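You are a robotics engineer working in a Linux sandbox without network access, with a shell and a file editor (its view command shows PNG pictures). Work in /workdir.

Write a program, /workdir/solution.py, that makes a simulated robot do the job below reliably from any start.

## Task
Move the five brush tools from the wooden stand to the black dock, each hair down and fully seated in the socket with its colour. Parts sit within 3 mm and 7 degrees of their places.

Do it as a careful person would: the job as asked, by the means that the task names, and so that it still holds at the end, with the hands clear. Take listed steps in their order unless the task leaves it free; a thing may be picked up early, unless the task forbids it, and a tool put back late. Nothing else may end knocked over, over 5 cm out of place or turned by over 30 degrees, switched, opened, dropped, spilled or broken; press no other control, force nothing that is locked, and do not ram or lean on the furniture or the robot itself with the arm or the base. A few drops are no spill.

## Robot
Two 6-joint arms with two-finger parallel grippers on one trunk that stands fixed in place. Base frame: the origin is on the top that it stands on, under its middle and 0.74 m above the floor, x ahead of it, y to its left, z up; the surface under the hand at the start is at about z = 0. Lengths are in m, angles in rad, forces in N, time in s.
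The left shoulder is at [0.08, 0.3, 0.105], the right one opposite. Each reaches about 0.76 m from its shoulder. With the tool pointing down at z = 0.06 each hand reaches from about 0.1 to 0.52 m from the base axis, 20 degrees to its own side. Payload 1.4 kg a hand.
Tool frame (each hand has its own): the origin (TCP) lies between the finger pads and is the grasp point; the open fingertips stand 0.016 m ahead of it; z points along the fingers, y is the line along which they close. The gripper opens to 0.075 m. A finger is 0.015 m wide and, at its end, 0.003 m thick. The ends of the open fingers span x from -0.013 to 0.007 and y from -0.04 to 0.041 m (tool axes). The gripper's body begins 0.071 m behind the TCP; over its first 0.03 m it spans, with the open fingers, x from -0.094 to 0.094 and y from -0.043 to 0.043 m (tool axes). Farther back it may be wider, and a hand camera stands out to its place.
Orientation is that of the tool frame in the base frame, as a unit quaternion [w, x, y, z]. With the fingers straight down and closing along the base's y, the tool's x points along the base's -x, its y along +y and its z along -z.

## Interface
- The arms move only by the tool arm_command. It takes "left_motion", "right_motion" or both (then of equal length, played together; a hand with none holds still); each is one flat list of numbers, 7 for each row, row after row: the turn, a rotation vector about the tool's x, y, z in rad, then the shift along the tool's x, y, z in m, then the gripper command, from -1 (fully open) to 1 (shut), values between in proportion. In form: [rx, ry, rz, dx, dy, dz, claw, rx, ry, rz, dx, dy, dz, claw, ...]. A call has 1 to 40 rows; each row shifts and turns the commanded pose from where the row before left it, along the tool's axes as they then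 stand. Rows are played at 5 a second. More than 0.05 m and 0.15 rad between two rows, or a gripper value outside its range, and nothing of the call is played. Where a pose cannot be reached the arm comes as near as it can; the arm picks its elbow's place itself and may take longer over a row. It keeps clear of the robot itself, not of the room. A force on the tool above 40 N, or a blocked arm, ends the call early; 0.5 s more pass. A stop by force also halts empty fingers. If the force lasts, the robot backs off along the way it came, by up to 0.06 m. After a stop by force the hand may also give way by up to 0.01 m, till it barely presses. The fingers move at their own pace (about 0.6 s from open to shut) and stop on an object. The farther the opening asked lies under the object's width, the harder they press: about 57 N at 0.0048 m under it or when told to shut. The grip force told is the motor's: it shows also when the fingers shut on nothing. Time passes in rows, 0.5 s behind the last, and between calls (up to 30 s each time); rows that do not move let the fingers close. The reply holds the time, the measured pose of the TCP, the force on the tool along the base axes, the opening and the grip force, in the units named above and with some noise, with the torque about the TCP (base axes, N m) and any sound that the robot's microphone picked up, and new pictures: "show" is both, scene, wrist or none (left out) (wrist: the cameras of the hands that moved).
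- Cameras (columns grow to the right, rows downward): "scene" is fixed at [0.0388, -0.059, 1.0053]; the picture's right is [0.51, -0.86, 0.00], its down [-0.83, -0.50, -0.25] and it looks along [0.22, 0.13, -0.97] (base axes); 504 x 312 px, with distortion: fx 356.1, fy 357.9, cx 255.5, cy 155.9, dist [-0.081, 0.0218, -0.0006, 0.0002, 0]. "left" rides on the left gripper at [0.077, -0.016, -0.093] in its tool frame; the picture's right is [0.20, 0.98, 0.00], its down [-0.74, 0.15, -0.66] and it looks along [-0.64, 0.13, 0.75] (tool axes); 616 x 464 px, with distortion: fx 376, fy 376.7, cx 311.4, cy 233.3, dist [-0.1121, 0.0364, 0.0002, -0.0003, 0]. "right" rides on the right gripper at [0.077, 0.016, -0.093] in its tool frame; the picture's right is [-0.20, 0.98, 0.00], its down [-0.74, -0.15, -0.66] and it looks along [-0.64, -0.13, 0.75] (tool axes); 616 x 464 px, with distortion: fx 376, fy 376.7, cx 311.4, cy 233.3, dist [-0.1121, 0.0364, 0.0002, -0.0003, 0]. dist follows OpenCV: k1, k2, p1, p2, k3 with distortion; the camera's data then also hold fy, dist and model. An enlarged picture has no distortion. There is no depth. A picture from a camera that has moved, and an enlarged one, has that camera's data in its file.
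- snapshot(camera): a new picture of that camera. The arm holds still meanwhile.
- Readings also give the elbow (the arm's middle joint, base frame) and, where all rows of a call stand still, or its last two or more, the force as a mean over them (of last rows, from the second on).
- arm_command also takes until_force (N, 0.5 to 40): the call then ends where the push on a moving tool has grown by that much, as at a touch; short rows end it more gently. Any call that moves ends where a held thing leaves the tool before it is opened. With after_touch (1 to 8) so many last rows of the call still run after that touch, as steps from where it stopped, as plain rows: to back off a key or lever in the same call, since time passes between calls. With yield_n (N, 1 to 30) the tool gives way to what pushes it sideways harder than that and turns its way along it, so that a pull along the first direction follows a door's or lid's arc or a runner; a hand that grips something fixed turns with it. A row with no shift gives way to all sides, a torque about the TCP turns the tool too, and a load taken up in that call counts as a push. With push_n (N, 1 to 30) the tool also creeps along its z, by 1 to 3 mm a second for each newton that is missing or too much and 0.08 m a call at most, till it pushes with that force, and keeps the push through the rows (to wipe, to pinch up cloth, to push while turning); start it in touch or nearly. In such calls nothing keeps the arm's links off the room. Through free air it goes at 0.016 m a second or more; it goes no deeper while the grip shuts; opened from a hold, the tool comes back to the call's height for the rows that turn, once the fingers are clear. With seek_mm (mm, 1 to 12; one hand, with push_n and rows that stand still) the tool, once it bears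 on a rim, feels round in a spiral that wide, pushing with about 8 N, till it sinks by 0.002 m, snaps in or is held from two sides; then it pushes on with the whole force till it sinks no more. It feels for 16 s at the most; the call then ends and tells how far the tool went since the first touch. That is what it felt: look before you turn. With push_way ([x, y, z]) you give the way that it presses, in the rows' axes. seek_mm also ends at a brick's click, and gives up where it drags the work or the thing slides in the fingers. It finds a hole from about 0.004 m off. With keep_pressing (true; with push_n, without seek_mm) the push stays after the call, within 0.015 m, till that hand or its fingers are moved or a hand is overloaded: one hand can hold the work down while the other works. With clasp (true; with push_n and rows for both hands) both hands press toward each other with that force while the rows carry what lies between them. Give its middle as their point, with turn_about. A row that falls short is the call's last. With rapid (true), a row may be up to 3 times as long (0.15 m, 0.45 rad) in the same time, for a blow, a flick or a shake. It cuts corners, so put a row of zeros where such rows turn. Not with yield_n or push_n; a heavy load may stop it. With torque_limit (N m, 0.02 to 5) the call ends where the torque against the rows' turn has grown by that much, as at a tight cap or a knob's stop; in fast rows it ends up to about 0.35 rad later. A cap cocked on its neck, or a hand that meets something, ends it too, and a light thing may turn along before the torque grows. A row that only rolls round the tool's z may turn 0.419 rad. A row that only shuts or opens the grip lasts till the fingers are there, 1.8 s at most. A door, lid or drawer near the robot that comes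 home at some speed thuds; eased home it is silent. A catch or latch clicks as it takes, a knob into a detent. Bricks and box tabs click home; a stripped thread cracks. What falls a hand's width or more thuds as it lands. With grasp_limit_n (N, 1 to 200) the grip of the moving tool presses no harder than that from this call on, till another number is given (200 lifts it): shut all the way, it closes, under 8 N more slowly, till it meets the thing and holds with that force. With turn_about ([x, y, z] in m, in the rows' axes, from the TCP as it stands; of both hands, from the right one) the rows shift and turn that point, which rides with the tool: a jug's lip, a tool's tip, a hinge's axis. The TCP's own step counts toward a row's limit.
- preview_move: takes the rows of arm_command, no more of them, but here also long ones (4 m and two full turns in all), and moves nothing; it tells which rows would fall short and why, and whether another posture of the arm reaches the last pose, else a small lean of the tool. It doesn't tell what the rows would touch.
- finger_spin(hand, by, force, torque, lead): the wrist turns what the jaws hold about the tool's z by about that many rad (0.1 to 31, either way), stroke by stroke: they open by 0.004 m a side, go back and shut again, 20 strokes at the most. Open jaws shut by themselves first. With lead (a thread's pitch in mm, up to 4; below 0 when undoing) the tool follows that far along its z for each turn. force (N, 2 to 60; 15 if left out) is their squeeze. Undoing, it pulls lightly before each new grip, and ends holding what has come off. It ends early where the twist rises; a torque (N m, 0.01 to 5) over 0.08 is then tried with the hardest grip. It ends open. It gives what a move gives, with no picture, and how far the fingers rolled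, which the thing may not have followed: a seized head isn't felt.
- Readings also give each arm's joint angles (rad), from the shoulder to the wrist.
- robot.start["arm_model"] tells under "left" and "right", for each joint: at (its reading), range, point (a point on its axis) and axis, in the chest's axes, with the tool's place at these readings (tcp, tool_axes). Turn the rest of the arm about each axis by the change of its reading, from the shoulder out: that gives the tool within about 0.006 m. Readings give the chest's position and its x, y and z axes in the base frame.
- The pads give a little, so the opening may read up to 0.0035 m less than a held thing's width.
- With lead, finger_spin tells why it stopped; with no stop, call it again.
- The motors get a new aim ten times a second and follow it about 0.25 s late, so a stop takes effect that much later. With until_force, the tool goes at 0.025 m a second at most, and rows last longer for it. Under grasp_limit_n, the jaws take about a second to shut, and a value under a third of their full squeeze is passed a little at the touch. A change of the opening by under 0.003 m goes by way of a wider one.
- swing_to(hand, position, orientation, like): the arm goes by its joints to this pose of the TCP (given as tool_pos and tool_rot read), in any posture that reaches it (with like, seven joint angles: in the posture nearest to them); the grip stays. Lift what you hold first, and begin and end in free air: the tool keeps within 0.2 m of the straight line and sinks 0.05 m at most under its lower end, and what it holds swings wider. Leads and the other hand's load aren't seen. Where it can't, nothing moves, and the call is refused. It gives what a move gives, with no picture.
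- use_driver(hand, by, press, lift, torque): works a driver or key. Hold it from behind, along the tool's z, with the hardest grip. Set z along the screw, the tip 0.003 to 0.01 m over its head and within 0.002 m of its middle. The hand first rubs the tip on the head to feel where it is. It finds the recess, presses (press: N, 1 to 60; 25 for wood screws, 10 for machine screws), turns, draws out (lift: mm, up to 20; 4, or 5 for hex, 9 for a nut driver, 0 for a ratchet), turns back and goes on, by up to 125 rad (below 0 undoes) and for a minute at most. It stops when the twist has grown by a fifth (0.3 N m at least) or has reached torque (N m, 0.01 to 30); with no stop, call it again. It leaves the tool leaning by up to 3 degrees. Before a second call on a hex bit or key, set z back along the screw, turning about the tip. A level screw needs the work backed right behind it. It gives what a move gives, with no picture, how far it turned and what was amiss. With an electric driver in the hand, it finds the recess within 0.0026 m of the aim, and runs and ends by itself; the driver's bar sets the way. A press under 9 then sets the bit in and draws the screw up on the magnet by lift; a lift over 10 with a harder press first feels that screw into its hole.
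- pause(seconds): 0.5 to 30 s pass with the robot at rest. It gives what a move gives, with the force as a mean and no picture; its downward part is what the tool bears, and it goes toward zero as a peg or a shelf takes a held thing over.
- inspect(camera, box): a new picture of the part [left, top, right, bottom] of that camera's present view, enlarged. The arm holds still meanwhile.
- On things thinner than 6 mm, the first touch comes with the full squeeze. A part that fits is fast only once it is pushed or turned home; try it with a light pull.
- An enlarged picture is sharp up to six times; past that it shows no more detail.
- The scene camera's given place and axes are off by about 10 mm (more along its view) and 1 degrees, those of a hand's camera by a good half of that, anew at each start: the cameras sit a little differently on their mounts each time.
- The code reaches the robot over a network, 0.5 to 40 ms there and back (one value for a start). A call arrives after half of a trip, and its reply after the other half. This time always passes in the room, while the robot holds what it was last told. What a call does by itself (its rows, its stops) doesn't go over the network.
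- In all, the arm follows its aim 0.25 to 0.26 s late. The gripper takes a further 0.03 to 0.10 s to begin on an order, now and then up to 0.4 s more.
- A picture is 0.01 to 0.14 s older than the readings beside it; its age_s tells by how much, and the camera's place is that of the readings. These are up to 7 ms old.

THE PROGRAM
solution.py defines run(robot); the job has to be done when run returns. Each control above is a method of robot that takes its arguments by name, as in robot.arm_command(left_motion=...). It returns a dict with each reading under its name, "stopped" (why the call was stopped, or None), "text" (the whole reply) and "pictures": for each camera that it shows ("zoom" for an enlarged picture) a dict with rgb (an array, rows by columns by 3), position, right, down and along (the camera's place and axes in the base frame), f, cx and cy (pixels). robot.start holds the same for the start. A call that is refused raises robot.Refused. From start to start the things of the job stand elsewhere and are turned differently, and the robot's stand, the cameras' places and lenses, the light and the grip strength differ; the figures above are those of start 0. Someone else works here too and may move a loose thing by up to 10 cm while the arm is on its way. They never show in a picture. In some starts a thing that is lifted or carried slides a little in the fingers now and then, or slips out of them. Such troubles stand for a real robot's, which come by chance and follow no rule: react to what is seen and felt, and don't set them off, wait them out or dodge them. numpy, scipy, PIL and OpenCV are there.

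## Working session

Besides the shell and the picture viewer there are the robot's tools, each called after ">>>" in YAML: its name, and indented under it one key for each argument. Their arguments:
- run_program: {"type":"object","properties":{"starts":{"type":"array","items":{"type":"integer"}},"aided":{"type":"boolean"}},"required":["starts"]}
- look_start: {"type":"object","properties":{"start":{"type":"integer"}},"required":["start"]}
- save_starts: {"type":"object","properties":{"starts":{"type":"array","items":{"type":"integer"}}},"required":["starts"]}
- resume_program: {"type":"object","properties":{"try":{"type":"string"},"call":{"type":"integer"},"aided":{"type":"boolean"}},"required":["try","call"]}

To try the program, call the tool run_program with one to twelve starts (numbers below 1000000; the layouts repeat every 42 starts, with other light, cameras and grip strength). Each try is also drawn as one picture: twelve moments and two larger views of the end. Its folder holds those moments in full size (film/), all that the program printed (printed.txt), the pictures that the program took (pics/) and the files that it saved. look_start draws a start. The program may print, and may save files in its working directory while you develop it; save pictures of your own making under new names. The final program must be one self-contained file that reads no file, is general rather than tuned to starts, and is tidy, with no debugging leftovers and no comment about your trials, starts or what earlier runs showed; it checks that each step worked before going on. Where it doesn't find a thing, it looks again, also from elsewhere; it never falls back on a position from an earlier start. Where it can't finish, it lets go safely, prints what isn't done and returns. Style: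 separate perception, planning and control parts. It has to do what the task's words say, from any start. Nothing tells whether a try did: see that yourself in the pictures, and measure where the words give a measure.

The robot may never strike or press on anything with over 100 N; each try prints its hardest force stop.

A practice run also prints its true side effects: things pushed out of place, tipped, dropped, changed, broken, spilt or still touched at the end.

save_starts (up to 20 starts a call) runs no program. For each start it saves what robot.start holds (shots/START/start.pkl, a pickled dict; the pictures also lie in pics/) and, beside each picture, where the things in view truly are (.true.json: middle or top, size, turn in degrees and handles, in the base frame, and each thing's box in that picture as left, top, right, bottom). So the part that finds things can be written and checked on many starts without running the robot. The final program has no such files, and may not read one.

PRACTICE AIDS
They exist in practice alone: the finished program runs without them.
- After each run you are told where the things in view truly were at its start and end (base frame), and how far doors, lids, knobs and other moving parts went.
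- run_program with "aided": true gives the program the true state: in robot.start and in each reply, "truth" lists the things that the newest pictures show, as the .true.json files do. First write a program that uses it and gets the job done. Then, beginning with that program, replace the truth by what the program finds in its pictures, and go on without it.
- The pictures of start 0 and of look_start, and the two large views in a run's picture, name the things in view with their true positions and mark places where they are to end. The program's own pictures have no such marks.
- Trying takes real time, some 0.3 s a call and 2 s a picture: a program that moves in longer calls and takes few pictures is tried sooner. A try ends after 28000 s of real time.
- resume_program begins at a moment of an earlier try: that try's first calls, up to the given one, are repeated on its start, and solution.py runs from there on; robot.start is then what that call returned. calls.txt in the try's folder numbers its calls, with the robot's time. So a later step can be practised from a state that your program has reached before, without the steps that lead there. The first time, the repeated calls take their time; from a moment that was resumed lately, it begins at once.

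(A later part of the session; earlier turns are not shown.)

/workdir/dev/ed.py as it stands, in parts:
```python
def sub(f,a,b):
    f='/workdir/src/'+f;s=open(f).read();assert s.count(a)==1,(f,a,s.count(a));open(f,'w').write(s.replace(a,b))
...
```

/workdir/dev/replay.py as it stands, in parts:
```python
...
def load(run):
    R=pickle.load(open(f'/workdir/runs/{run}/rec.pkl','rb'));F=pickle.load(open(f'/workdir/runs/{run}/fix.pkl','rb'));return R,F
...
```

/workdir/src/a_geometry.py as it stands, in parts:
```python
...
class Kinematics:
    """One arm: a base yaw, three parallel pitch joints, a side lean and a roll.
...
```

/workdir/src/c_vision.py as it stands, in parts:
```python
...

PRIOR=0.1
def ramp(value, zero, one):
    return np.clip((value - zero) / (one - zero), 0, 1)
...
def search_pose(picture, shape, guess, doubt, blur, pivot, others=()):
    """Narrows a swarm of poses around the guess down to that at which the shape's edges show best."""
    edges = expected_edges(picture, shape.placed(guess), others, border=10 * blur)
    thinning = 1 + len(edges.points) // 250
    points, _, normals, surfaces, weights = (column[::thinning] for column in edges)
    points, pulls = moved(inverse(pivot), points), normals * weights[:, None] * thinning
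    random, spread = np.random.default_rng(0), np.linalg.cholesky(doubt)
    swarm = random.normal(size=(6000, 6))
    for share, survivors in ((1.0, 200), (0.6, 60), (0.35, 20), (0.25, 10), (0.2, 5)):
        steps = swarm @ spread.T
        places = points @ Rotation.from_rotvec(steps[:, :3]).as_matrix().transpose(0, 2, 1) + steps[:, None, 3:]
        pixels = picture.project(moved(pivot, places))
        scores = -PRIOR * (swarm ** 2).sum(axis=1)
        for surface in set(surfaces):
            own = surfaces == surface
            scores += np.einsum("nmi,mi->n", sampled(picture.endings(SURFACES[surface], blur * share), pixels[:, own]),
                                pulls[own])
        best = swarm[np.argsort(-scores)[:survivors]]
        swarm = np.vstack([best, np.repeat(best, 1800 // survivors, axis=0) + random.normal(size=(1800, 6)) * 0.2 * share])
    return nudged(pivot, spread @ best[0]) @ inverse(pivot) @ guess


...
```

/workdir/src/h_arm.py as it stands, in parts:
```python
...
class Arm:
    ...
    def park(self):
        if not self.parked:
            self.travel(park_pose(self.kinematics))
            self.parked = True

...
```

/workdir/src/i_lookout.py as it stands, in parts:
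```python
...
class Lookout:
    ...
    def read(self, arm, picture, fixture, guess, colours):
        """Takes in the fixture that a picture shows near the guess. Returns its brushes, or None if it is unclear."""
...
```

```bash
cd /workdir; cat src/g_paths.py src/h_arm.py src/i_lookout.py
```

```text
# ---------------------------------------------------------------- planning: ways through the air

CLEAR_HEIGHT = TOP + KNOB_TOP + 0.022
FINGERTIPS = np.array([0, 0, 0.016])


def straight(start, end, step=0.02, turn=0.08):
    """Poses along the straight way from start to end, without start."""
    distance, angle = gap(start, end)
    count = max(1, math.ceil(distance / step), math.ceil(angle / turn))
    change = offset(start, end)
    return [nudged(start, change * (index + 1) / count) for index in range(count)]


def by_joints(kinematics, start, end):
    """Poses from start to end with all joints turning evenly, close enough together to be rows."""
    one, other = kinematics.solve(start), kinematics.solve(end)
    for count in itertools.count(1):
        poses = [start, *(kinematics.pose_at(one + (other - one) * index / count) for index in range(1, count)), end]
        if all(np.less(gap(*pair), (0.04, 0.13)).all() for pair in zip(poses, poses[1:])):
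            return poses[1:]


def air_way(kinematics, start, end, tip):
    """Tool poses that take the tip (a point in tool axes) up, straight across above all things, and down."""
    ends = [moved(pose, tip) for pose in (start, end)]
    joints = [kinematics.joints_for(pose) for pose in (start, end)]
    count = max(1, math.ceil(np.linalg.norm(ends[1] - ends[0]) / 0.036), math.ceil(gap(start, end)[1] / 0.12))
    way = []
    for share in np.linspace(0, 1, count + 1):
        point = ends[0] + share * (ends[1] - ends[0])
        between = kinematics.true_pose(joints[0] + share * (joints[1] - joints[0]))
        rot = rotation([0, 0, kinematics.bearing(point) - kinematics.bearing(moved(between, tip))]) @ between[:3, :3]
        for _ in range(3):
            point[2] = max(point[2], CLEAR_HEIGHT)
            pose = kinematics.within_reach(frame(rot, point - rot @ tip), point, 0.03, 1.0)
            if pose is None:
                pose = between
                break
            sag = CLEAR_HEIGHT + 0.015 - moved(pose, LEFT_MOUNT[:3, 3] * (1, 0, 1))[2]
            if sag < 0.002:
                break
            point[2] += sag
        way.append(pose)
    return way + [end]


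def before_seat(kinematics, seat_pose, grip, height, neighbours=()):
    """A pose above a seat and, if reach and neighbours allow, so far back that the hand's camera has it in view."""
    tool = seat_pose @ grip
    height = max(height, CLEAR_HEIGHT + 0.005 - moved(tool, LEFT_MOUNT[:3, 3])[2])
    for distance in (0.055, 0.04, 0.025, 0.01):
        spot = shifted(seat_pose, -distance * heading_of(tool))
        pose = over_seat(kinematics, spot, grip, height)
        if pose is not None and all(box.distance(raised(spot, 0.03)[:3, 3]) > 0.02 for box in neighbours):
            return pose
    return over_seat(kinematics, seat_pose, grip, height)


def park_pose(kinematics):
    """A pose beside the arm's own base, clear of the work."""
    bearing = 0.75 * np.sign(kinematics.base[1])
    x, y = kinematics.base[:2] + 0.19 * np.array([math.cos(bearing), math.sin(bearing)])
    return hand_pose((x, y, 0.25), bearing, 0.45)


def viewpoints(kinematics, view, points, tip):
    """Tool poses from which the hand's camera sees the points well: the best, then the best from other sides.

    view is a picture of that camera in tool axes.
    """
    middle, room = points.mean(axis=0), 0.17
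    low, high = kinematics.low + room, kinematics.high - room
    yaw = kinematics.zero[0] + kinematics.signs[0] * kinematics.bearing(middle)
    low[:5] = yaw - 1.0, low[1], 1.0, high[3] - 0.5, kinematics.zero[4] - 0.65
    high[[0, 1, 4]] = yaw + 1.0, 0.5, kinematics.zero[4] + 0.65
    joints = np.random.default_rng(0).uniform(low, high, (120000, 6))
    poses = kinematics.true_pose(joints)
    tips, cameras, wrists = poses @ np.r_[tip, 1], poses @ view.pose, poses @ np.r_[kinematics.wrist_in_tool, 1]
    yaws = kinematics.signs[0] * (joints[:, 0] - kinematics.zero[0])
    ahead = (wrists[:, 0] - kinematics.base[0]) * np.cos(yaws) + (wrists[:, 1] - kinematics.base[1]) * np.sin(yaws)
    usable = (np.minimum(tips[:, 2], cameras[:, 2, 3]) > CLEAR_HEIGHT + 0.025) & (cameras[:, 2, 2] < -0.4) & (ahead > 0.08)
    for x, y in (tips[:, :2].T, cameras[:, :2, 3].T):
        usable &= (0.08 < x) & (x < max(0.28, middle[0] + 0.03)) & (np.hypot(x, y) > 0.15)
    poses, rays = poses[usable][:30000], points - cameras[usable][:30000, None, :3, 3]
    free = cv2.distanceTransform(np.pad(1 - view.hidden[1:-1, 1:-1], 1), cv2.DIST_L2, 3)
    framed = ramp(sampled(free, view.project((points - poses[:, None, :3, 3]) @ poses[:, :3, :3])), 0, 40)
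    lengths = np.linalg.norm(rays, axis=2)
    scores = (framed * ramp(-rays[..., 2] / lengths, -0.2, 0.85) * ramp(lengths, 1.6, 0.28)).mean(axis=1)
    while scores.any():
        pose = poses[scores.argmax()]
        yield pose
        scores[(poses[:, :3, :3] * pose[:3, :3]).sum(axis=(1, 2)) > 1 + 2 * math.cos(0.9)] = 0


def half_table(kinematics):
    """Points all over the part of the table that lies before an arm, at the fixtures' height."""
    side = np.sign(kinematics.base[1])
    return np.array([(x, side * y, TOP) for x in np.linspace(0.12, 0.46, 8) for y in np.linspace(-0.08, 0.42, 11)])


def fixture_points(fixture, pose):
    length, width = STAND if fixture == "stand" else DOCK
    return moved(pose, [(x * length, y * width, 0.015) for x in np.linspace(-0.5, 0.5, 5) for y in (-0.5, 0, 0.5)])
# ---------------------------------------------------------------- control: one arm

class Setback(Exception):
    """A step did not work out, so the world has to be looked at and planned for anew."""


class Arm:
    """Moves one arm. Its methods take and give true poses, as far as the cameras have told them."""

    def __init__(self, robot, side):
        self.robot, self.side, self.reply = robot, side, robot.start
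        self.kinematics = Kinematics(robot.start["arm_model"][side], np.array(robot.start["chest position"]))
        self.mount, self.mount_share = MOUNTS[side], 0.0
        self.command, self.claw = self.read_pose, -1.0
        self.correction = np.eye(4)
        self.colour = self.load = None  # the brush in the hand, and its pose in tool axes
        self.parked = False

    def reading(self, name):
        return self.reply[f"{self.side}_{name}"]

    @property
    def read_pose(self):
        w, x, y, z = self.reading("tool_rot")
        return frame(Rotation.from_quat([x, y, z, w]).as_matrix(), self.reading("tool_pos"))

    @property
    def joints(self):
        return self.kinematics.solve(self.read_pose)

    @property
    def pose(self):
        return self.correction @ self.kinematics.true_pose(self.joints)

    @property
    def opening(self):
        return self.reading("opening")

    @property
    def tip(self):
        """The point of the hand or its brush that reaches farthest down, in tool axes."""
        return FINGERTIPS if self.load is None else moved(self.load, (0, 0, -BRUSH_DROP))

    def aim(self, pose):
        """The command that brings the tool to a true pose."""
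        pose = None if pose is None else inverse(self.correction) @ pose
        if pose is None or self.kinematics.margin(pose) < -0.01:
            raise Setback("a pose is out of reach")
        return self.kinematics.pose_at(self.kinematics.joints_for(pose))

    def play(self, commands, **options):
        """Plays the commands as rows. Returns why the arm stopped early, or None."""
        self.parked, stopped = False, None
        while commands and not stopped:
            rows = []
            for command in commands[:40]:
                rows += [*map(float, offset(self.command, command)), self.claw]
                self.command = command
            try:
                self.reply = self.robot.arm_command(**{f"{self.side}_motion": rows}, **options)
                commands, stopped = commands[40:], self.reply["stopped"]
            except self.robot.Refused as refusal:
                stopped = str(refusal)
        if stopped:
            self.command = self.read_pose
        if self.load is not None and self.opening < BLOCK[1] - 0.006:
            colour, self.colour, self.load = self.colour, None, None
            self.work_fingers(BLOCK[1])
            raise Setback(f"the {colour} brush has slipped out of the fingers")
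        return stopped

    def follow(self, poses, **options):
        commands = [self.command]
        for pose in poses:
            commands += by_joints(self.kinematics, commands[-1], self.aim(pose))
        stopped = self.play(commands[1:], **options)
        if stopped:
            raise Setback(stopped)

    def travel(self, pose):
        """Goes to the pose over the tops of all things."""
        start, self.correction = self.pose, np.eye(4)
        self.aim(pose)
        self.follow(air_way(self.kinematics, start, pose, self.tip))
        if np.greater(gap(self.command, self.read_pose), (0.008, 0.05)).any():
            self.command = self.read_pose

    def rise(self, height):
        """Goes straight up until the brush in the hand, or one that it might hold, is so high over the fixtures."""
        brush = frame(place=self.pose[:3, 3] - (0, 0, GRIP_HEIGHT)) if self.load is None else self.pose @ self.load
        grip, now = inverse(brush) @ self.pose, brush[2, 3] - TOP
        if now < height - 0.002:
            heights = np.linspace(now, height, 3 + int((height - now) / 0.015))[1:]
            poses = (over_seat(self.kinematics, raised(brush, -now), grip, step, 0.0) for step in heights)
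            self.follow(itertools.takewhile(lambda pose: pose is not None, poses))

    def settle(self, pose, point=(0, 0, 0), tolerance=0.0007):
        """Works off what friction leaves between the tool and the pose, judged at a point in tool axes."""
        aim = self.aim(pose)
        for _ in range(5):
            miss = (moved(self.pose, point) - moved(pose, point)) * (1, 1, 0.5)
            if np.linalg.norm(miss) < tolerance and gap(self.pose, pose)[1] < 0.015:
                return
            if self.play(straight(self.command, nudged(self.command, 0.7 * offset(self.read_pose, aim)))):
                return

    def set_opening(self, opening):
        """Sets the opening for the moves to come."""
        self.claw = float(np.clip(1 - 2 * opening / FULL_OPENING, -1, 1))

    def work_fingers(self, opening):
        self.set_opening(opening)
        self.play([self.command] * 3)

    def park(self):
        if not self.parked:
            self.travel(park_pose(self.kinematics))
            self.parked = True

    def view(self):
        """A picture in tool axes that tells what the fingers and their brush hide."""
        view = hand_picture(self.robot.start["pictures"][self.side], np.eye(4), self.mount, self.opening)
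        for box in () if self.load is None else brush_shape(self.colour).placed(self.load).boxes:
            view.hide(box.corners())
        return view

    def picture(self):
        data = self.robot.snapshot(camera=self.side)["pictures"][self.side]
        if self.opening > FULL_OPENING - 0.002 and self.mount_share < 0.93:
            fit = locate_mount(data, MOUNTS[self.side], self.opening)
            if fit.share > self.mount_share:
                self.mount, self.mount_share = fit.pose, fit.share
        return hand_picture(data, self.pose, self.mount, self.opening)
# ---------------------------------------------------------------- control: looking

OTHER = {"left": "right", "right": "left", "stand": "dock", "dock": "stand"}
LEAST_SCORE = 0.2
SURE_FIXTURE = 0.56
SURE_BLOCK = 0.4


class Lookout:
    """Points the hands' cameras at things and keeps the world up to date."""

    def __init__(self, arms, world):
        self.arms, self.world = arms, world
        self.unsure = {"dock", "stand"}

    def take(self, side):
        """The arm of that side, with the other one out of its way."""
        self.arms[OTHER[side]].park()
        return self.arms[side]

    def missing(self):
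        held = [arm.colour for arm in self.arms.values()]
        return [colour for colour in COLOURS if colour not in self.world.seats and colour not in held]

    def look_at(self, side, points, choice):
        """A picture of the points from the best viewpoint, or from one of the next best; None if there is none."""
        arm = self.arms[side]
        pose = next(itertools.islice(viewpoints(arm.kinematics, arm.view(), points, arm.tip), choice, None), None)
        if pose is None:
            return None
        if arm.load is None:
            arm.set_opening(FULL_OPENING)
        self.take(side).travel(pose)
        return arm.picture()

    def obstacles(self, arm, fixture):
        """What may hide parts of a fixture from a hand's camera."""
        held = [] if arm.load is None else brush_shape(arm.colour).placed(arm.pose @ arm.load).boxes
        return held + self.world.boxes(OTHER[fixture])

    def take_in(self, arm, picture, fixture, fit):
        """Updates the world and the arm's pose by a sighting, and moves the picture's camera to match."""
        tool = self.world.take_in(arm.side, arm.joints, fixture, inverse(arm.pose) @ fit.pose)
        arm.correction = tool @ inverse(arm.pose) @ arm.correction
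        picture.pose = tool @ arm.mount

    def sight(self, arm, fixture):
        """Looks at a fixture whose place is about known, and at the brush in the hand."""
        picture, world = arm.picture(), self.world
        if arm.load is not None:
            brush = locate_held(picture, arm.colour, arm.pose, arm.pose @ arm.load, world.boxes(fixture))
            arm.load = inverse(arm.pose) @ brush
        fit = locate_fixture(picture, world.shape(fixture), world.pose(fixture), self.obstacles(arm, fixture),
                             world.doubt(arm.side, arm.joints, fixture), arm.pose)
        if not is_sure(fit, SURE_FIXTURE):
            self.unsure.add(fixture)
            raise Setback(f"the {fixture} is not where it was")
        self.take_in(arm, picture, fixture, fit)
        return picture

    def sight_block(self, arm, colour, doubt=SEATED):
        """The pose of a brush that the hand is close to and that should be in its seat."""
        world, seat = self.world, self.world.seats[colour]
        picture = self.sight(arm, seat.fixture)
        fit = locate_block(picture, colour, world.seat_pose(seat), world.boxes(seat.fixture, colour), doubt)
        if not is_sure(fit, SURE_BLOCK):
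            self.unsure.add(seat.fixture)
            raise Setback(f"the {colour} brush is not where it was")
        if seat.fixture == "stand":
            world.seats[colour] = seat._replace(yaw=yaw_of(inverse(world.pose("stand")) @ fit.pose))
        return fit.pose

    def search(self, picture, fixture):
        """Where on the table a picture shows the fixture, or None."""
        if picture is None:
            return None
        if fixture in self.world.found:
            yaws = yaw_of(self.world.pose(fixture)) + np.radians(np.arange(-80, 80, 2))
        else:
            yaws = np.radians(np.arange(-180, 180 if fixture == "stand" else 0, 2))
        score, pose = search_table(picture, self.world.shape(fixture), yaws)
        return pose if score > LEAST_SCORE else None

    def clues(self, fixture):
        """Places where the fixture may be: where it was, then where views over the whole table show it."""
        sides = ["left", "right"]
        if fixture in self.world.found:
            yield self.world.pose(fixture)
        elif OTHER[fixture] in self.world.found and self.world.pose(OTHER[fixture])[1, 3] > 0:
            sides.reverse()
        for choice, side in itertools.product(range(3), sides):
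            pose = self.search(self.look_at(side, half_table(self.arms[side].kinematics), choice), fixture)
            if pose is not None:
                yield pose

    def survey(self, fixture):
        """Finds a fixture and the brushes in it. A brush that shows from no side counts as missing."""
        world = self.world
        colours = world.colours_in(fixture) + self.missing()
        expected = set(colours if fixture == "stand" else world.colours_in(fixture))
        for guess in self.clues(fixture):
            readings = []
            for choice in range(3):
                side = "left" if guess[1, 3] > 0 else "right"
                picture = self.look_at(side, fixture_points(fixture, guess), choice)
                guess = self.search(picture, fixture)
                if guess is None:
                    break
                blocks = self.read(self.arms[side], picture, fixture, guess, colours)
                readings += [] if blocks is None else [blocks]
                if readings and expected <= set().union(*readings):
                    break
            if readings:
                world.seats = {colour: seat for colour, seat in world.seats.items() if seat.fixture != fixture}
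                world.seats.update({colour: Seat(fixture, *place) for blocks in readings for colour, place in blocks.items()})
                self.unsure.discard(fixture)
                return
        raise Setback(f"the {fixture} is not to be found")

    def read(self, arm, picture, fixture, guess, colours):
        """Takes in the fixture that a picture shows near the guess. Returns its brushes, or None if it is unclear."""
        world, others = self.world, self.obstacles(arm, fixture)
        pose, labels = locate_fixture(picture, world.shape(fixture), guess, others).pose, world.labels
        if fixture == "dock" and fixture not in world.found:
            labels = read_labels(picture, pose, others)
            if labels is None:
                return None
        bare = stand_shape() if fixture == "stand" else dock_shape(labels)
        fit, blocks = read_fixture(picture, fixture, bare, pose, colours, others)
        if not is_sure(fit, SURE_FIXTURE):
            return None
        world.labels = labels
        if fixture not in world.found:
            world.put(fixture, fit.pose)
        self.take_in(arm, picture, fixture, fit)
        return blocks
```

```bash
cd /workdir; cat src/j_job.py dev/dbg.py dev/P.py dev/exp_drop.py dev/ed.py dev/solution_dev.py
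```

```text
# ---------------------------------------------------------------- control: the job

MOST_STEPS = 40
TOUCH = 15.0


class Job:
    """Takes the brushes one by one to their sockets, planning anew after every move and every setback."""

    def __init__(self, robot):
        self.arms = {side: Arm(robot, side) for side in MOUNTS}
        self.world = World({side: arm.kinematics for side, arm in self.arms.items()})
        self.lookout = Lookout(self.arms, self.world)
        self.barred, self.stance = [], None
        self.checked = False

    def grasp(self, arm, colour, block, grip):
        """Lowers the open fingers around a block and shuts them on it."""
        pose = over_seat(arm.kinematics, block, grip, 0.0, 0.0)
        arm.aim(pose)
        arm.follow(straight(arm.pose, pose), until_force=TOUCH)
        arm.settle(pose, tolerance=0.001)
        arm.work_fingers(0)
        width = grip_width(grip_across(grip))
        if abs(arm.opening - width + 0.001) > 0.003:
            arm.work_fingers(width + 2 * GRIP_ROOM)
            raise Setback(f"the {colour} brush is not in the fingers")
        arm.colour, arm.load = colour, centred(inverse(arm.pose) @ block)
        del self.world.seats[colour]

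    def pick(self, arm, colour, grip):
        seat = self.world.seats[colour]
        self.stance = seat[:2], arm.side, grip_across(grip)
        arm.set_opening(grip_width(grip_across(grip)) + 2 * GRIP_ROOM)
        arm.travel(before_seat(arm.kinematics, self.world.seat_pose(seat), grip, 0.06))
        block = self.lookout.sight_block(arm, colour)
        height = min(0.08, arm.pose[2, 3] - TOP - GRIP_HEIGHT)
        above, around = (over_seat(arm.kinematics, block, grip, step, 0.0) for step in (height, 0.025))
        arm.follow([above])
        arm.follow([around], until_force=TOUCH)
        arm.settle(around, tolerance=0.002)
        self.grasp(arm, colour, self.lookout.sight_block(arm, colour), grip)
        arm.rise(HOVER)

    def over(self, arm, seat, height):
        return over_seat(arm.kinematics, self.world.seat_pose(seat), inverse(arm.load), height, 0.01)

    def thread(self, arm, seat):
        """Brings the brush's hair and shaft down through the opening."""
        neighbours = self.world.boxes(seat.fixture)
        arm.travel(before_seat(arm.kinematics, self.world.seat_pose(seat), inverse(arm.load), HOVER + 0.004, neighbours))
        self.lookout.sight(arm, seat.fixture)
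        arm.aim(self.over(arm, seat, ENTRY))
        pose = self.over(arm, seat, HOVER - 0.003)
        arm.follow([pose])
        arm.settle(pose, arm.tip, 0.0015)
        arm.follow([self.over(arm, seat, height) for height in (0.06, 0.045, 0.03, ENTRY)], until_force=TOUCH)

    def push_home(self, arm, seat):
        """Lowers the tenon into the opening. Where it meets the rim, it tries a little ahead and behind."""
        for shift in (0, 0, 0.0025, -0.0025):
            self.lookout.sight(arm, seat.fixture)
            pose = self.over(arm, seat, ENTRY)
            arm.aim(pose)
            arm.settle(shifted(pose, shift * heading_of(pose)), moved(arm.load, (0, 0, -TENON[2])))
            arm.play(straight(arm.command, raised(arm.command, -ENTRY - 0.002), 0.004), until_force=TOUCH)
            if (arm.pose @ arm.load)[2, 3] - TOP < 0.002:
                return
            arm.rise(ENTRY + 0.002)
        raise Setback(f"the {arm.colour} brush does not go in")

    def place(self, arm, seat):
        """Seats the brush, lets go and looks at it; if it stands askew, it is gripped and seated again."""
        colour = arm.colour
        self.stance = seat[:2], arm.side, grip_across(inverse(arm.load))
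        self.thread(arm, seat)
        for _ in range(3):
            self.push_home(arm, seat)
            grip, arm.colour, arm.load = inverse(arm.load), None, None
            self.world.seats[colour] = seat
            arm.play([arm.read_pose])
            arm.work_fingers(arm.opening + 2 * GRIP_ROOM)
            arm.rise(0.03)
            block = self.lookout.sight_block(arm, colour, ASKEW)
            if block[2, 3] - TOP < 0.002 and lean_of(block) < 0.06:
                return
            self.grasp(arm, colour, block, grip)
            arm.rise(ENTRY + 0.002)
        raise Setback(f"the {colour} brush does not stay seated")

    def step(self):
        """Does what is next to do. Returns False if nothing is left that can be done."""
        for fixture in sorted(self.lookout.unsure, reverse=True):
            self.lookout.survey(fixture)
        planner = Planner(self.world, {side: arm.mount for side, arm in self.arms.items()}, self.barred)
        for arm in self.arms.values():
            if arm.load is not None:
                seat = planner.refuge(arm.colour, arm.side, inverse(arm.load))
                if seat is not None:
                    self.place(self.lookout.take(arm.side), seat)
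                return seat is not None
        move = planner.next_move()
        if move is not None:
            self.checked, arm = False, self.lookout.take(move.side)
            self.pick(arm, move.colour, move.grip)
            self.place(arm, move.target)
        elif not self.checked:
            self.checked = True
            self.lookout.unsure.update(("dock", "stand") if self.lookout.missing() else ("dock",))
        else:
            return False
        return True

    def withdraw(self):
        """Takes the hands up and out of whatever they are at."""
        for arm in self.arms.values():
            with contextlib.suppress(Setback):
                arm.rise(0.06 if arm.load is None else HOVER)

    def work(self):
        for _ in range(MOST_STEPS):
            try:
                if not self.step():
                    break
            except Setback as setback:
                print(f"Trying again: {setback}")
                self.barred.append(self.stance)
                self.withdraw()
        for arm in self.arms.values():
            arm.park()
        left = [colour for colour in COLOURS if not self.world.is_home(colour)]
        print(f"Not in the dock: {', '.join(left)}" if left else "All five brushes are seated in their sockets.")


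def run(robot):
    Job(robot).work()
"""Dev wrapper: runs src with logging to dbg.txt, overlays and a record of all replies."""
import P,traceback,functools,os
from P import *
LOG=[];REC=[];CUR={'n':0,'t':0,'pic':None}
def log(*a): LOG.append('[%d %.0f] '%(CUR['n'],CUR['t'])+' '.join(map(str,a)))
class Proxy:
    def __init__(s,r): s.r=r;s.start=r.start;s.Refused=r.Refused;REC.append(('start',{},r.start))
    def __getattr__(s,n):
        def f(**k):
            rep=getattr(s.r,n)(**k);CUR['n']+=1;CUR['t']=rep.get('t',CUR['t']);REC.append((n,k,rep))
            if rep.get('stopped'): log('STOPPED',rep['stopped'])
            snd=[l for l in rep.get('text','').split('\n') if 'sound' in l.lower() or 'hear' in l.lower()]
            if snd: log('SOUND',snd)
            return rep
        return f
def wrap(owner,name,after=None,before=None):
    if not hasattr(owner,name): return
    f=getattr(owner,name)
    def g(*a,**k):
        if before: before(*a,**k)
        try: r=f(*a,**k)
        except P.Setback as e:
            if not hasattr(e,'logged'): e.logged=1;log('SETBACK in',name,':',e)
            raise
        if after: after(r,*a,**k)
        return r
    setattr(owner,name,g)
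def overlay(p,shape,others):
    if not SAVE: return
    p._im=draw(p,[shape],others,1.0,im=getattr(p,'_im',None));cv2.imwrite('o%03d.jpg'%CUR['n'],p._im)
SAVE=True
def a_fix(r,p,shape,guess,others,*a): log('  fixture %.2f %d'%(r.share,r.count),fmt(offset(guess,r.pose)));p._im=None;overlay(p,shape.placed(r.pose),others);FIX.append((CUR['n'],p.pose,p.hidden.astype(bool),shape,guess,others,tuple(r)))
HELD=[];FIX=[]
def a_held(r,p,c,tool,guess,others):
    tr=[(x['centre'],x['tilt']) for x in REC[-1][2].get('truth',[]) if x['name'].startswith(c)]
    log('  held',fmt(offset(tool,r@inverse(guess)@tool)),'lean %.1f'%np.degrees(lean_of(r)),tr)
    HELD.append((CUR['n'],c,inverse(tool)@p.pose,tool,inverse(tool)@guess,CUR.get('G')))
wrap(P.Job,'grasp',after=lambda r,job,arm,*a:CUR.update(G=arm.load))
def a_block(r,p,c,guess,others,*a):
    if not CUR.get('quiet'): log('  block',c,'%.2f %d'%(r.share,r.count),fmt(offset(guess,r.pose)))
def b_rb(*a): CUR['quiet']=1
def a_rb(r,*a): CUR['quiet']=0;log('  blocks',{c:(int(i),round(np.degrees(f)%180)) for c,(i,f) in r.items()})
def a_play(r,arm,cmds,**k): log('    play',arm.side[0],len(cmds),'z %.4f'%arm.pose[2,3],'lag',fmt(np.r_[offset(arm.command,arm.read_pose)[:3],arm.read_pose[:3,3]-arm.command[:3,3]]),arm.reading('wrist_force'),arm.opening,k or '')
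def a_settle(r,arm,pose,point=(0,0,0),*a,**k): log('  settled',np.round((moved(arm.pose,point)-moved(pose,point))*1e3,1),'%.1f'%np.degrees(gap(arm.pose,pose)[1]))
wrap(P,'locate_fixture',a_fix);wrap(P,'locate_held',a_held);wrap(P,'locate_block',a_block);wrap(P,'read_blocks',a_rb,b_rb)
wrap(P,'locate_mount',lambda r,d,m,o:log('  mount %.2f'%r.share,fmt(offset(m,r.pose))))
wrap(P,'search_table',lambda r,*a:log('  table %.2f'%r[0],np.round(r[1][:2,3],3).tolist(),'%.0f'%np.degrees(yaw_of(r[1]))))
wrap(P,'read_labels',lambda r,*a:log('  labels',r))
wrap(P.Planner,'next_move',lambda m,*a:log('MOVE',m and (m.colour,m.side,grip_across(m.grip),round(np.degrees(math.acos(-m.grip[2,2]))),m.target.fixture,int(m.target.index))))
wrap(P.Planner,'refuge',lambda m,*a:log('REFUGE',m))
wrap(P.Arm,'play',a_play);wrap(P.Arm,'settle',a_settle)
for n in('travel','aim','follow'): wrap(P.Arm,n)
for C in(P.Job,P.Lookout):
  for n in dir(C):
    if n[0]!='_' and n not in('take','take_in','over','missing','obstacles','search','clues','step','read','work') and callable(getattr(C,n)): wrap(C,n,before=functools.partial(lambda n,*a,**k:log(n.upper(),*[x for x in a if isinstance(x,(str,int))]),n))
def run(robot):
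    t0=time.time()
    try: P.run(Proxy(robot))
    except BaseException: log(traceback.format_exc());print(traceback.format_exc()[-110:])
    finally:
        open('dbg.txt','w').write('\n'.join(LOG)+'\n')
        for n,k,r in REC:
            for p in r.get('pictures',{}).values(): p['rgb']=np.asarray(p['rgb'],np.uint8)
        pickle.dump(REC,open('rec.pkl','wb'));pickle.dump(HELD,open('held.pkl','wb'));pickle.dump([(*x[:2],np.packbits(x[2]),*x[3:]) for x in FIX],open('fix.pkl','wb'));print('real %.0f s'%(time.time()-t0),'setbacks',sum('SETBACK' in l for l in LOG))
import glob,pickle,json,sys,time
from scipy.optimize import least_squares
for _f in sorted(glob.glob('/workdir/src/*.py')): exec(compile(open(_f).read(),_f,'exec'))
np.set_printoptions(suppress=True,linewidth=200,precision=2)
def draw(picture,shapes,others=(),scale=2,reach=3,im=None):
    if im is None: im=cv2.resize((picture.rgb[:,:,::-1]**0.8*255).astype(np.uint8),None,fx=scale,fy=scale,interpolation=cv2.INTER_CUBIC)
    for sh in shapes:
        e=expected_edges(picture,sh,others);px=e.pixels
        if not len(px): continue
        d,f=find_edges(picture,e,reach)
        for p,dd,ff in zip(px,d,f):
            c=(0,255,0) if ff and abs(dd)<1.5 else (0,165,255) if ff else (255,0,255)
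            cv2.circle(im,tuple(np.int32(((p+0.5)*scale-0.5)*16)),20,c,-1,cv2.LINE_AA,4)
    return im
def tool_of(r,a):
    q=r[a+'_tool_rot'];return frame(Rotation.from_quat([*q[1:],q[0]]).as_matrix(),r[a+'_tool_pos'])
def fmt(s): return str(np.round(np.r_[np.degrees(s[:3]),np.array(s[3:])*1e3],1))
def sheet(path,ims,cols):
    ims=list(ims)
    while len(ims)%cols: ims.append(np.zeros_like(ims[0]))
    cv2.imwrite(path,np.vstack([np.hstack(ims[r:r+cols]) for r in range(0,len(ims),cols)]))
"""Practice only: lets brushes go along the carry path and photographs where they land."""
import dbg,P
from P import *
def work(robot):
    job=P.Job(robot);L=job.lookout;w=job.world;out=[]
    for f in('stand','dock'): L.survey(f)
    rng=np.random.default_rng(int(abs(w.state[24])*1e5))
    for k in range(5):
        try:
            m=P.Planner(w,{s:a.mount for s,a in job.arms.items()},[]).next_move()
            if m is None: break
            arm=L.take(m.side);job.pick(arm,m.colour,m.grip)
            end=before_seat(arm.kinematics,w.seat_pose(m.target),inverse(arm.load),HOVER+0.004,w.boxes(m.target.fixture))
            start,arm.correction=arm.pose,np.eye(4);way=air_way(arm.kinematics,start,end,arm.tip);n=rng.integers(1,len(way)+1)
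            arm.follow(way[:n]);tip=moved(arm.pose,arm.tip);arm.colour=arm.load=None;arm.work_fingers(0.05);arm.play([arm.command]*5)
            pts=np.array([(tip[0]+x,tip[1]+y,0.02) for x in(-.1,-.05,0,.05,.1) for y in(-.1,-.05,0,.05,.1)])
            for c in range(3):
                side='left' if tip[1]>0 else 'right';a=job.arms[side];p=L.look_at(side,pts,c)
                if p is None: continue
                r=dbg.REC[-1][2];tr=[t for t in r.get('truth',[]) if t['name'].startswith(m.colour)]
                out.append(dict(colour=m.colour,tip=tip,data=r['pictures'][side],tool=a.pose,mount=a.mount,op=a.opening,truth=tr,all=r.get('truth'),seats=dict(w.seats),state=w.state.copy(),n=dbg.CUR['n']))
                cv2.imwrite('d%d_%d.jpg'%(k,c),r['pictures'][side]['rgb'][:,:,::-1])
            tr=[t for o in out if o['colour']==m.colour for t in o['truth']]
            print(m.colour,'%d/%d'%(n,len(way)),np.round(tip,2),*([tr[-1]['centre'],tr[-1]['tilt'],tr[-1]['foot_top_z']] if tr else ['unseen']))
        except P.Setback as e: print(e);job.withdraw()
    pickle.dump(out,open('drops.pkl','wb'))
def run(robot):
    P.run=work;dbg.run(robot)
def sub(f,a,b):
    f='/workdir/src/'+f;s=open(f).read();assert s.count(a)==1,(f,a,s.count(a));open(f,'w').write(s.replace(a,b))
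def between(f,a,b,new):
    f='/workdir/src/'+f;s=open(f).read();i=s.index(a);j=len(s) if b is None else s.index(b,i+1);open(f,'w').write(s[:i]+new+s[j:])
import sys
sys.path.insert(0,'/workdir/dev')
from dbg import run
```

```bash
cd /workdir/dev; cat > build.py <<'EOF'
import glob,sys
parts=[open(f).read().strip('\n') for f in sorted(glob.glob('/workdir/src/*.py'))]
open(sys.argv[1] if len(sys.argv)>1 else '/workdir/solution.py','w').write('\n\n\n'.join(parts)+'\n')
EOF
python - <<'EOF'
from ed import *
sub('c_vision.py','PRIOR=0.1\n','')
sub('c_vision.py','-PRIOR * (swarm','-0.1 * (swarm')
sub('j_job.py','''        for arm in self.arms.values():
            arm.park()
''','''        for arm in self.arms.values():
            with contextlib.suppress(Setback):
                arm.park()
''')
EOF
grep -n PRIOR *.py ../src/*.py; python build.py; cd ..; python -c "import solution"; wc -l solution.py; ls runs | tail -5; python -m pyflakes solution.py 2>&1 | head
```

```text
1566 solution.py
016_start13
016_start16
016_start17
016_start20
016_start23
python3.13: No module named pyflakes
```

>>> run_program:
  starts: [127,137]

```text
start 127: the program ran to its end; ended at 257 s after 138 calls; force stops 0; side effects: none; picture: runs/017_start127/film.png
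truly, at the start (base frame, m): yellow brush tool middle [0.28, 0.104, 0.071], turned -45.0 degrees; blue brush tool middle [0.235, -0.018, 0.071], turned -130.0 degrees; red brush tool middle [0.292, 0.03, 0.071], turned 0.0 degrees; white brush tool middle [0.223, 0.056, 0.071], turned -100.0 degrees; green brush tool middle [0.305, -0.044, 0.071], turned -20.0 degrees; leaflet middle [0.553, -0.2, 0.133], turned -86.0 degrees; drying stand middle [0.261, 0.024, 0.041], turned -80.0 degrees
truly, at the end (base frame, m): yellow brush tool middle [0.275, -0.232, 0.071], turned -90.0 degrees; blue brush tool middle [0.275, -0.348, 0.071], turned 91.0 degrees; red brush tool middle [0.275, -0.174, 0.071], turned 90.0 degrees; white brush tool middle [0.275, -0.406, 0.071], turned 89.0 degrees; green brush tool middle [0.275, -0.29, 0.071], turned -90.0 degrees; leaflet middle [0.553, -0.2, 0.133], turned -86.0 degrees
All five brushes are seated in their sockets.

start 137: the program ran to its end; ended at 243 s after 128 calls; force stops 0; side effects: none; picture: runs/017_start137/film.png
truly, at the start (base frame, m): yellow brush tool middle [0.273, 0.201, 0.071], turned -45.0 degrees; blue brush tool middle [0.23, 0.079, 0.071], turned -130.0 degrees; red brush tool middle [0.286, 0.128, 0.071], turned 0.0 degrees; white brush tool middle [0.216, 0.153, 0.071], turned -100.0 degrees; green brush tool middle [0.3, 0.054, 0.071], turned -20.0 degrees; leaflet middle [0.584, -0.23, 0.133], turned -89.0 degrees; drying stand middle [0.255, 0.122, 0.041], turned -80.0 degrees
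truly, at the end (base frame, m): yellow brush tool middle [0.275, -0.182, 0.071], turned -91.0 degrees; blue brush tool middle [0.275, -0.298, 0.071], turned 90.0 degrees; red brush tool middle [0.275, -0.124, 0.071], turned -91.0 degrees; white brush tool middle [0.286, -0.017, 0.014], turned 89.0 degrees; green brush tool middle [0.275, -0.24, 0.071], turned -90.0 degrees; drying stand middle [0.255, 0.122, 0.041], turned -80.0 degrees
Trying again: the white brush has slipped out of the fingers
Not in the dock: white
```

```bash
cd /workdir; grep -n "" runs/017_start137/calls.txt | sed -n 100,128p | cut -c1-200; ls runs/017_start137; grep -n "slipped" -B6 runs/014_start4/dbg.txt | cut -c1-200 | head -20
```

```text
100:100 173.1 s arm_command
101:101 174.4 s arm_command
102:102 175.8 s arm_command
103:103 175.8 s snapshot
104:104 186.3 s arm_command
105:105 192.7 s arm_command
106:106 192.7 s snapshot
107:107 193.8 s arm_command
108:108 195.6 s arm_command
109:109 196.4 s arm_command
110:110 196.4 s snapshot
111:111 198.1 s arm_command
112:112 198.8 s arm_command
113:113 199.5 s arm_command
114:114 200.8 s arm_command
115:115 202.8 s arm_command
116:116 207.1 s arm_command
117:117 208.4 s arm_command
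118:118 212.6 s arm_command
119:119 217.1 s arm_command
120:120 217.2 s snapshot
121:121 226.2 s arm_command
122:122 226.2 s snapshot
123:123 228.8 s arm_command
124:124 228.8 s snapshot
125:125 234.6 s arm_command
126:126 238.0 s arm_command
127:127 238.0 s snapshot
128:128 243.3 s arm_command
calls.txt
film
film.png
pics
printed.txt
solution.py
519-[232 460]   settled [-0.4 -0.2  0. ] 0.1
520-[233 461]     play r 3 z 0.1042 lag [ 0.1  0.   0.  -1.1  0.7 -0. ] [-0.8, -0.2, 0.6] 0.035 
521-[234 463]     play r 7 z 0.1788 lag [-0.1  0.1 -0.1 -1.6  0.3 -0.9] [-0.6, -1.0, -1.6] 0.035 
522-[234 463] PLACE
523-[234 463] THREAD
524-[235 465] SOUND ['heard: thud']
525:[235 465] SETBACK in play : the white brush has slipped out of the fingers
```

View /workdir/runs/017_start137/film.png

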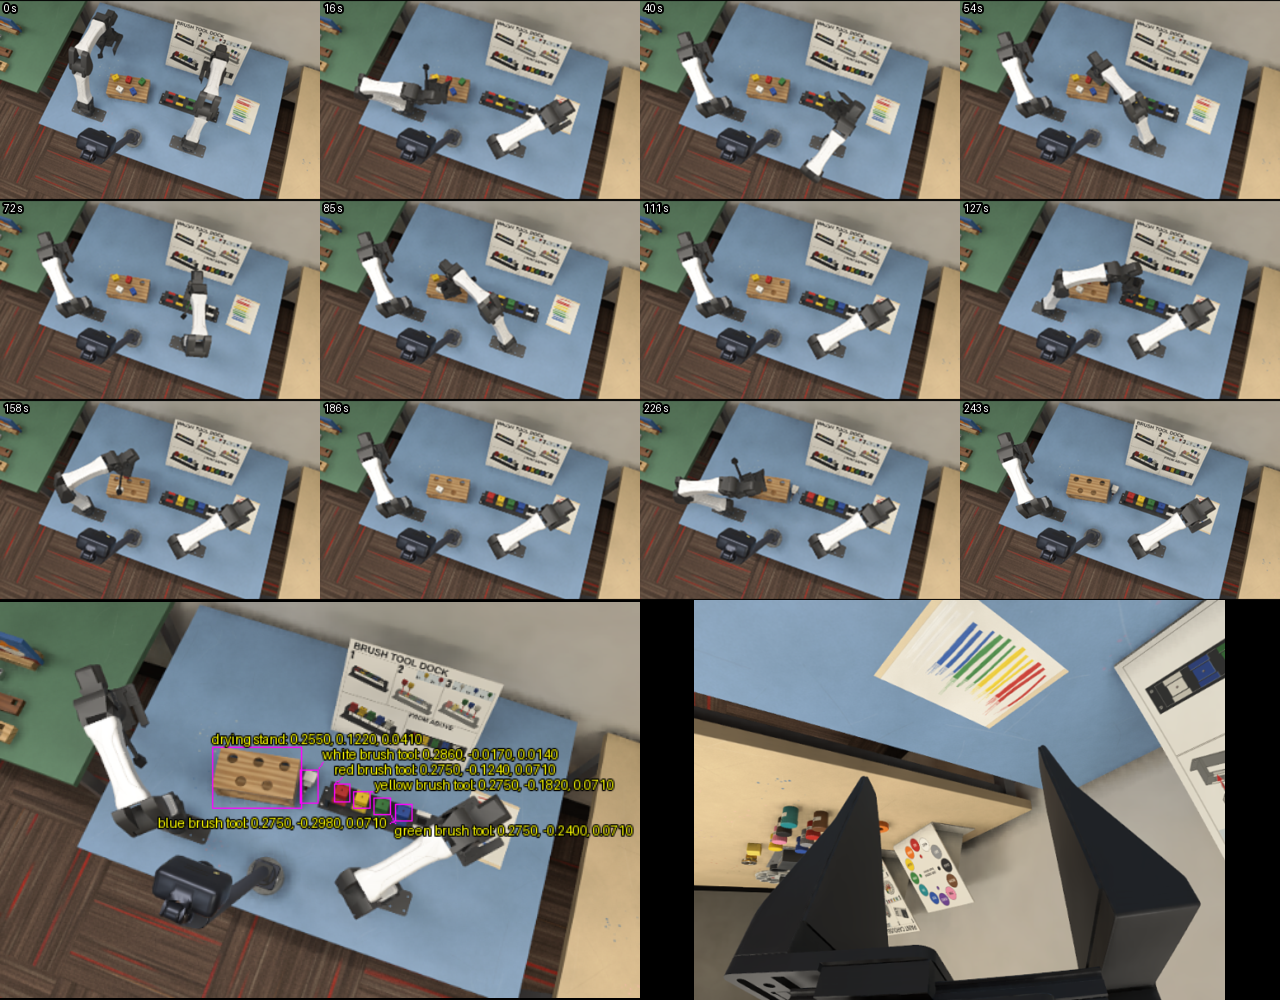

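```bash
cd /workdir; rm -rf tmp/src_017; cp -r src tmp/src_017; cd dev; cat t15.py; cat plantest.py; python - <<'EOF'
import pickle
r=pickle.load(open('/workdir/runs/014_start4/rec.pkl','rb'))
from P import *
k=Kinematics(r[0][2]['arm_model']['left'],np.array(r[0][2]['chest position']))
print(k.wrist_in_tool*1e3,k.lengths,k.base,k.shoulder)
print(r[235][2]['text'][:600])
EOF
```

```text
from P import *
from multiprocessing import Pool
J=[]
for f in sorted(glob.glob('/workdir/runs/016*/drops.pkl')):
    seen=[]
    for o in pickle.load(open(f,'rb')):
        if o['colour'] not in seen: seen.append(o['colour'])
        for c in seen[-2:] if len(sys.argv)<2 else seen: J.append((f.split('/')[3],o,c))
def one(k):
    run,o,c=J[k];w=World({});w.state=o['state'];w.seats=o['seats'];w.labels=list(COLOURS);w.found={'stand','dock'}
    p=hand_picture(o['data'],o['tool'],o['mount'],o['op']);t0=time.time();oth=w.boxes('stand')+w.boxes('dock')
    F=locate_fallen(p,c,w.label_boxes(c),oth);dt=time.time()-t0;tr=[t for t in o['all'] if t['name'].startswith(c)];out=[]
    for sc,pose in F:
        cen=moved(pose,(0,0,-0.011));d=np.linalg.norm(cen-tr[0]['centre']) if tr else 9
        ok=d<0.03 and abs(np.degrees(lean_of(pose))-tr[0]['tilt'])<20
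        out.append((sc,ok,d,round(np.degrees(lean_of(pose)))))
        if sc>0.7 or ok:
            im=draw(p,[held_shape(c,moved(inverse(pose),p.eye)).placed(pose)],oth,1.0);cv2.line(im,*[tuple(np.int32(p.project(moved(pose,(0,0,z))))) for z in(0,-.0635)],(0,255,255),1)
            u,v=np.clip(np.int32(p.project(cen)),90,p.size-90);im=im[v-90:v+90,u-90:u+90].copy();cv2.putText(im,'%d %.2f %s'%(k,sc,'' if ok else 'X'),(2,14),0,.5,(255,0,255),2)
            cv2.imwrite('/workdir/tmp/f_%s_%03d_%d.png'%('ok' if ok else 'bad',k,len(out)),im)
    vis=bool(tr) and bool(p.shows(p.project(np.array([tr[0]['centre']])))[0])
    return k,run,c,vis,out,dt
if __name__=='__main__':
    R=Pool(2).map(one,range(len(J)),1)
    good=[o for r in R for o in r[4] if o[1]];bad=[o[0] for r in R for o in r[4] if not o[1]]
    print(len(R),'visible',sum(r[3] for r in R),'found',len(good),'scores',np.percentile([g[0] for g in good],[0,10,25,50,100]),'dist',np.percentile([g[2] for g in good],[50,90])*1e3)
    print('bad',len(bad),np.sort(bad)[::-1][:20],'time',np.mean([r[5] for r in R]),max(r[5] for r in R))
    print('missed',[(r[0],r[2][0]) for r in R if r[3] and not any(o[1] for o in r[4])])
from P import *
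s=pickle.load(open('/workdir/shots/0/start.pkl','rb'))
D=pickle.load(open('/workdir/tmp/dock0.pkl','rb'))
def truth(i): return {x['name'].split()[0]:x for f in glob.glob(f'/workdir/shots/{i}/pics/*.true.json') for x in json.load(open(f))['things']}
def world_of(i,shift=(0,0,0)):
    K={a:Kinematics(s['arm_model'][a],np.array(s['chest position'])) for a in('left','right')}
    for k in K.values(): k.calibrate(np.r_[np.radians([0,0,-0.5,-2,0,0]),np.zeros(6)])
    d=truth(i);w=World(K);w.labels=list(COLOURS);t=d['drying']
    w.put('stand',upright([t['centre'][0]+shift[0],t['centre'][1]+shift[1],0],np.radians(t['yaw'])+shift[2]));w.put('dock',upright([D[i][1],D[i][2],0],-math.pi/2))
    for k,(c,y) in enumerate(zip(['yellow','red','green','white','blue'],[35,80,60,-20,-50])): w.seats[c]=Seat('stand',k,np.radians(y))
    return w,d
def leaf_dist(d,pts):
    l=d['leaflet'];p=moved(inverse(upright([*l['centre'][:2],0],np.radians(l['yaw']))),pts)
    n=np.array([0.265,0.0965]);n/=np.linalg.norm(n);a=(np.abs(p[:,1])-0.0965)*n[0]+p[:,2]*n[1];b=np.abs(p[:,0])-0.21
    return np.hypot(np.maximum(np.maximum(a,p[:,2]-0.265),0),np.maximum(b,0))
if __name__=='__main__':
  for i in range(int(sys.argv[1]),int(sys.argv[2])):
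    w,d=world_of(i);out=[];t0=time.time();near=9
    for _ in range(15):
        m=Planner(w,MOUNTS,[]).next_move()
        if m is None: break
        src=w.seats[m.colour]
        for se in(src,m.target):
            mid,r=hand_spheres(MOUNTS[m.side],0.05);near=min(near,(leaf_dist(d,moved(w.seat_pose(se)@m.grip,mid))-r).min())
        w.seats[m.colour]=m.target;out.append('%s%s%d%s%s'%(m.colour[0],m.side[0].upper(),round(np.degrees(math.acos(-m.grip[2,2]))),'|-'[grip_across(m.grip)],'' if w.is_home(m.colour) else '@turn' if m.target[:2]==src[:2] else '>'+m.target.fixture[0]+str(m.target.index)))
    print(i,'OK' if all(map(w.is_home,COLOURS)) else 'FAIL',len(out),' '.join(out),'leaf %.3f'%near,'%.0fs'%(time.time()-t0),flush=True)
[ -44.02    0.04 -166.34] [0.26 0.25 0.07] [0.06 0.3  0.06] (np.float64(0.020000249998437525), np.float64(0.1049))
t: 465.3
left_tool_pos: [0.1928, 0.4161, 0.2464]
left_tool_rot: [0.189, -0.361, 0.911, 0.062]
left_wrist_force: [0.2, -0.5, -0.2]
left_wrist_torque: [-0.01, -0.01, 0.02]
left_opening: 0.0469
left_grip_force: 0.0
left_joint angles: [-0.742, -0.421, 0.0, 1.649, 1.513, 1.552, 0.016]
left_elbow: [-0.0049, 0.2408, 0.346]
right_tool_pos: [0.2232, -0.2136, 0.1819]
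right_tool_rot: [0.148, -0.014, 0.989, -0.022]
right_wrist_force: [0.3, -0.3, 0.9]
right_wrist_torque: [0.01, 0.03, 0.01]
right_opening: 0.0
right_grip_force: 37.7
right_joint angles: [0.545, -0.368, 0.0, 1.881, 1.393, 1.759, 0.492]
right_e
```

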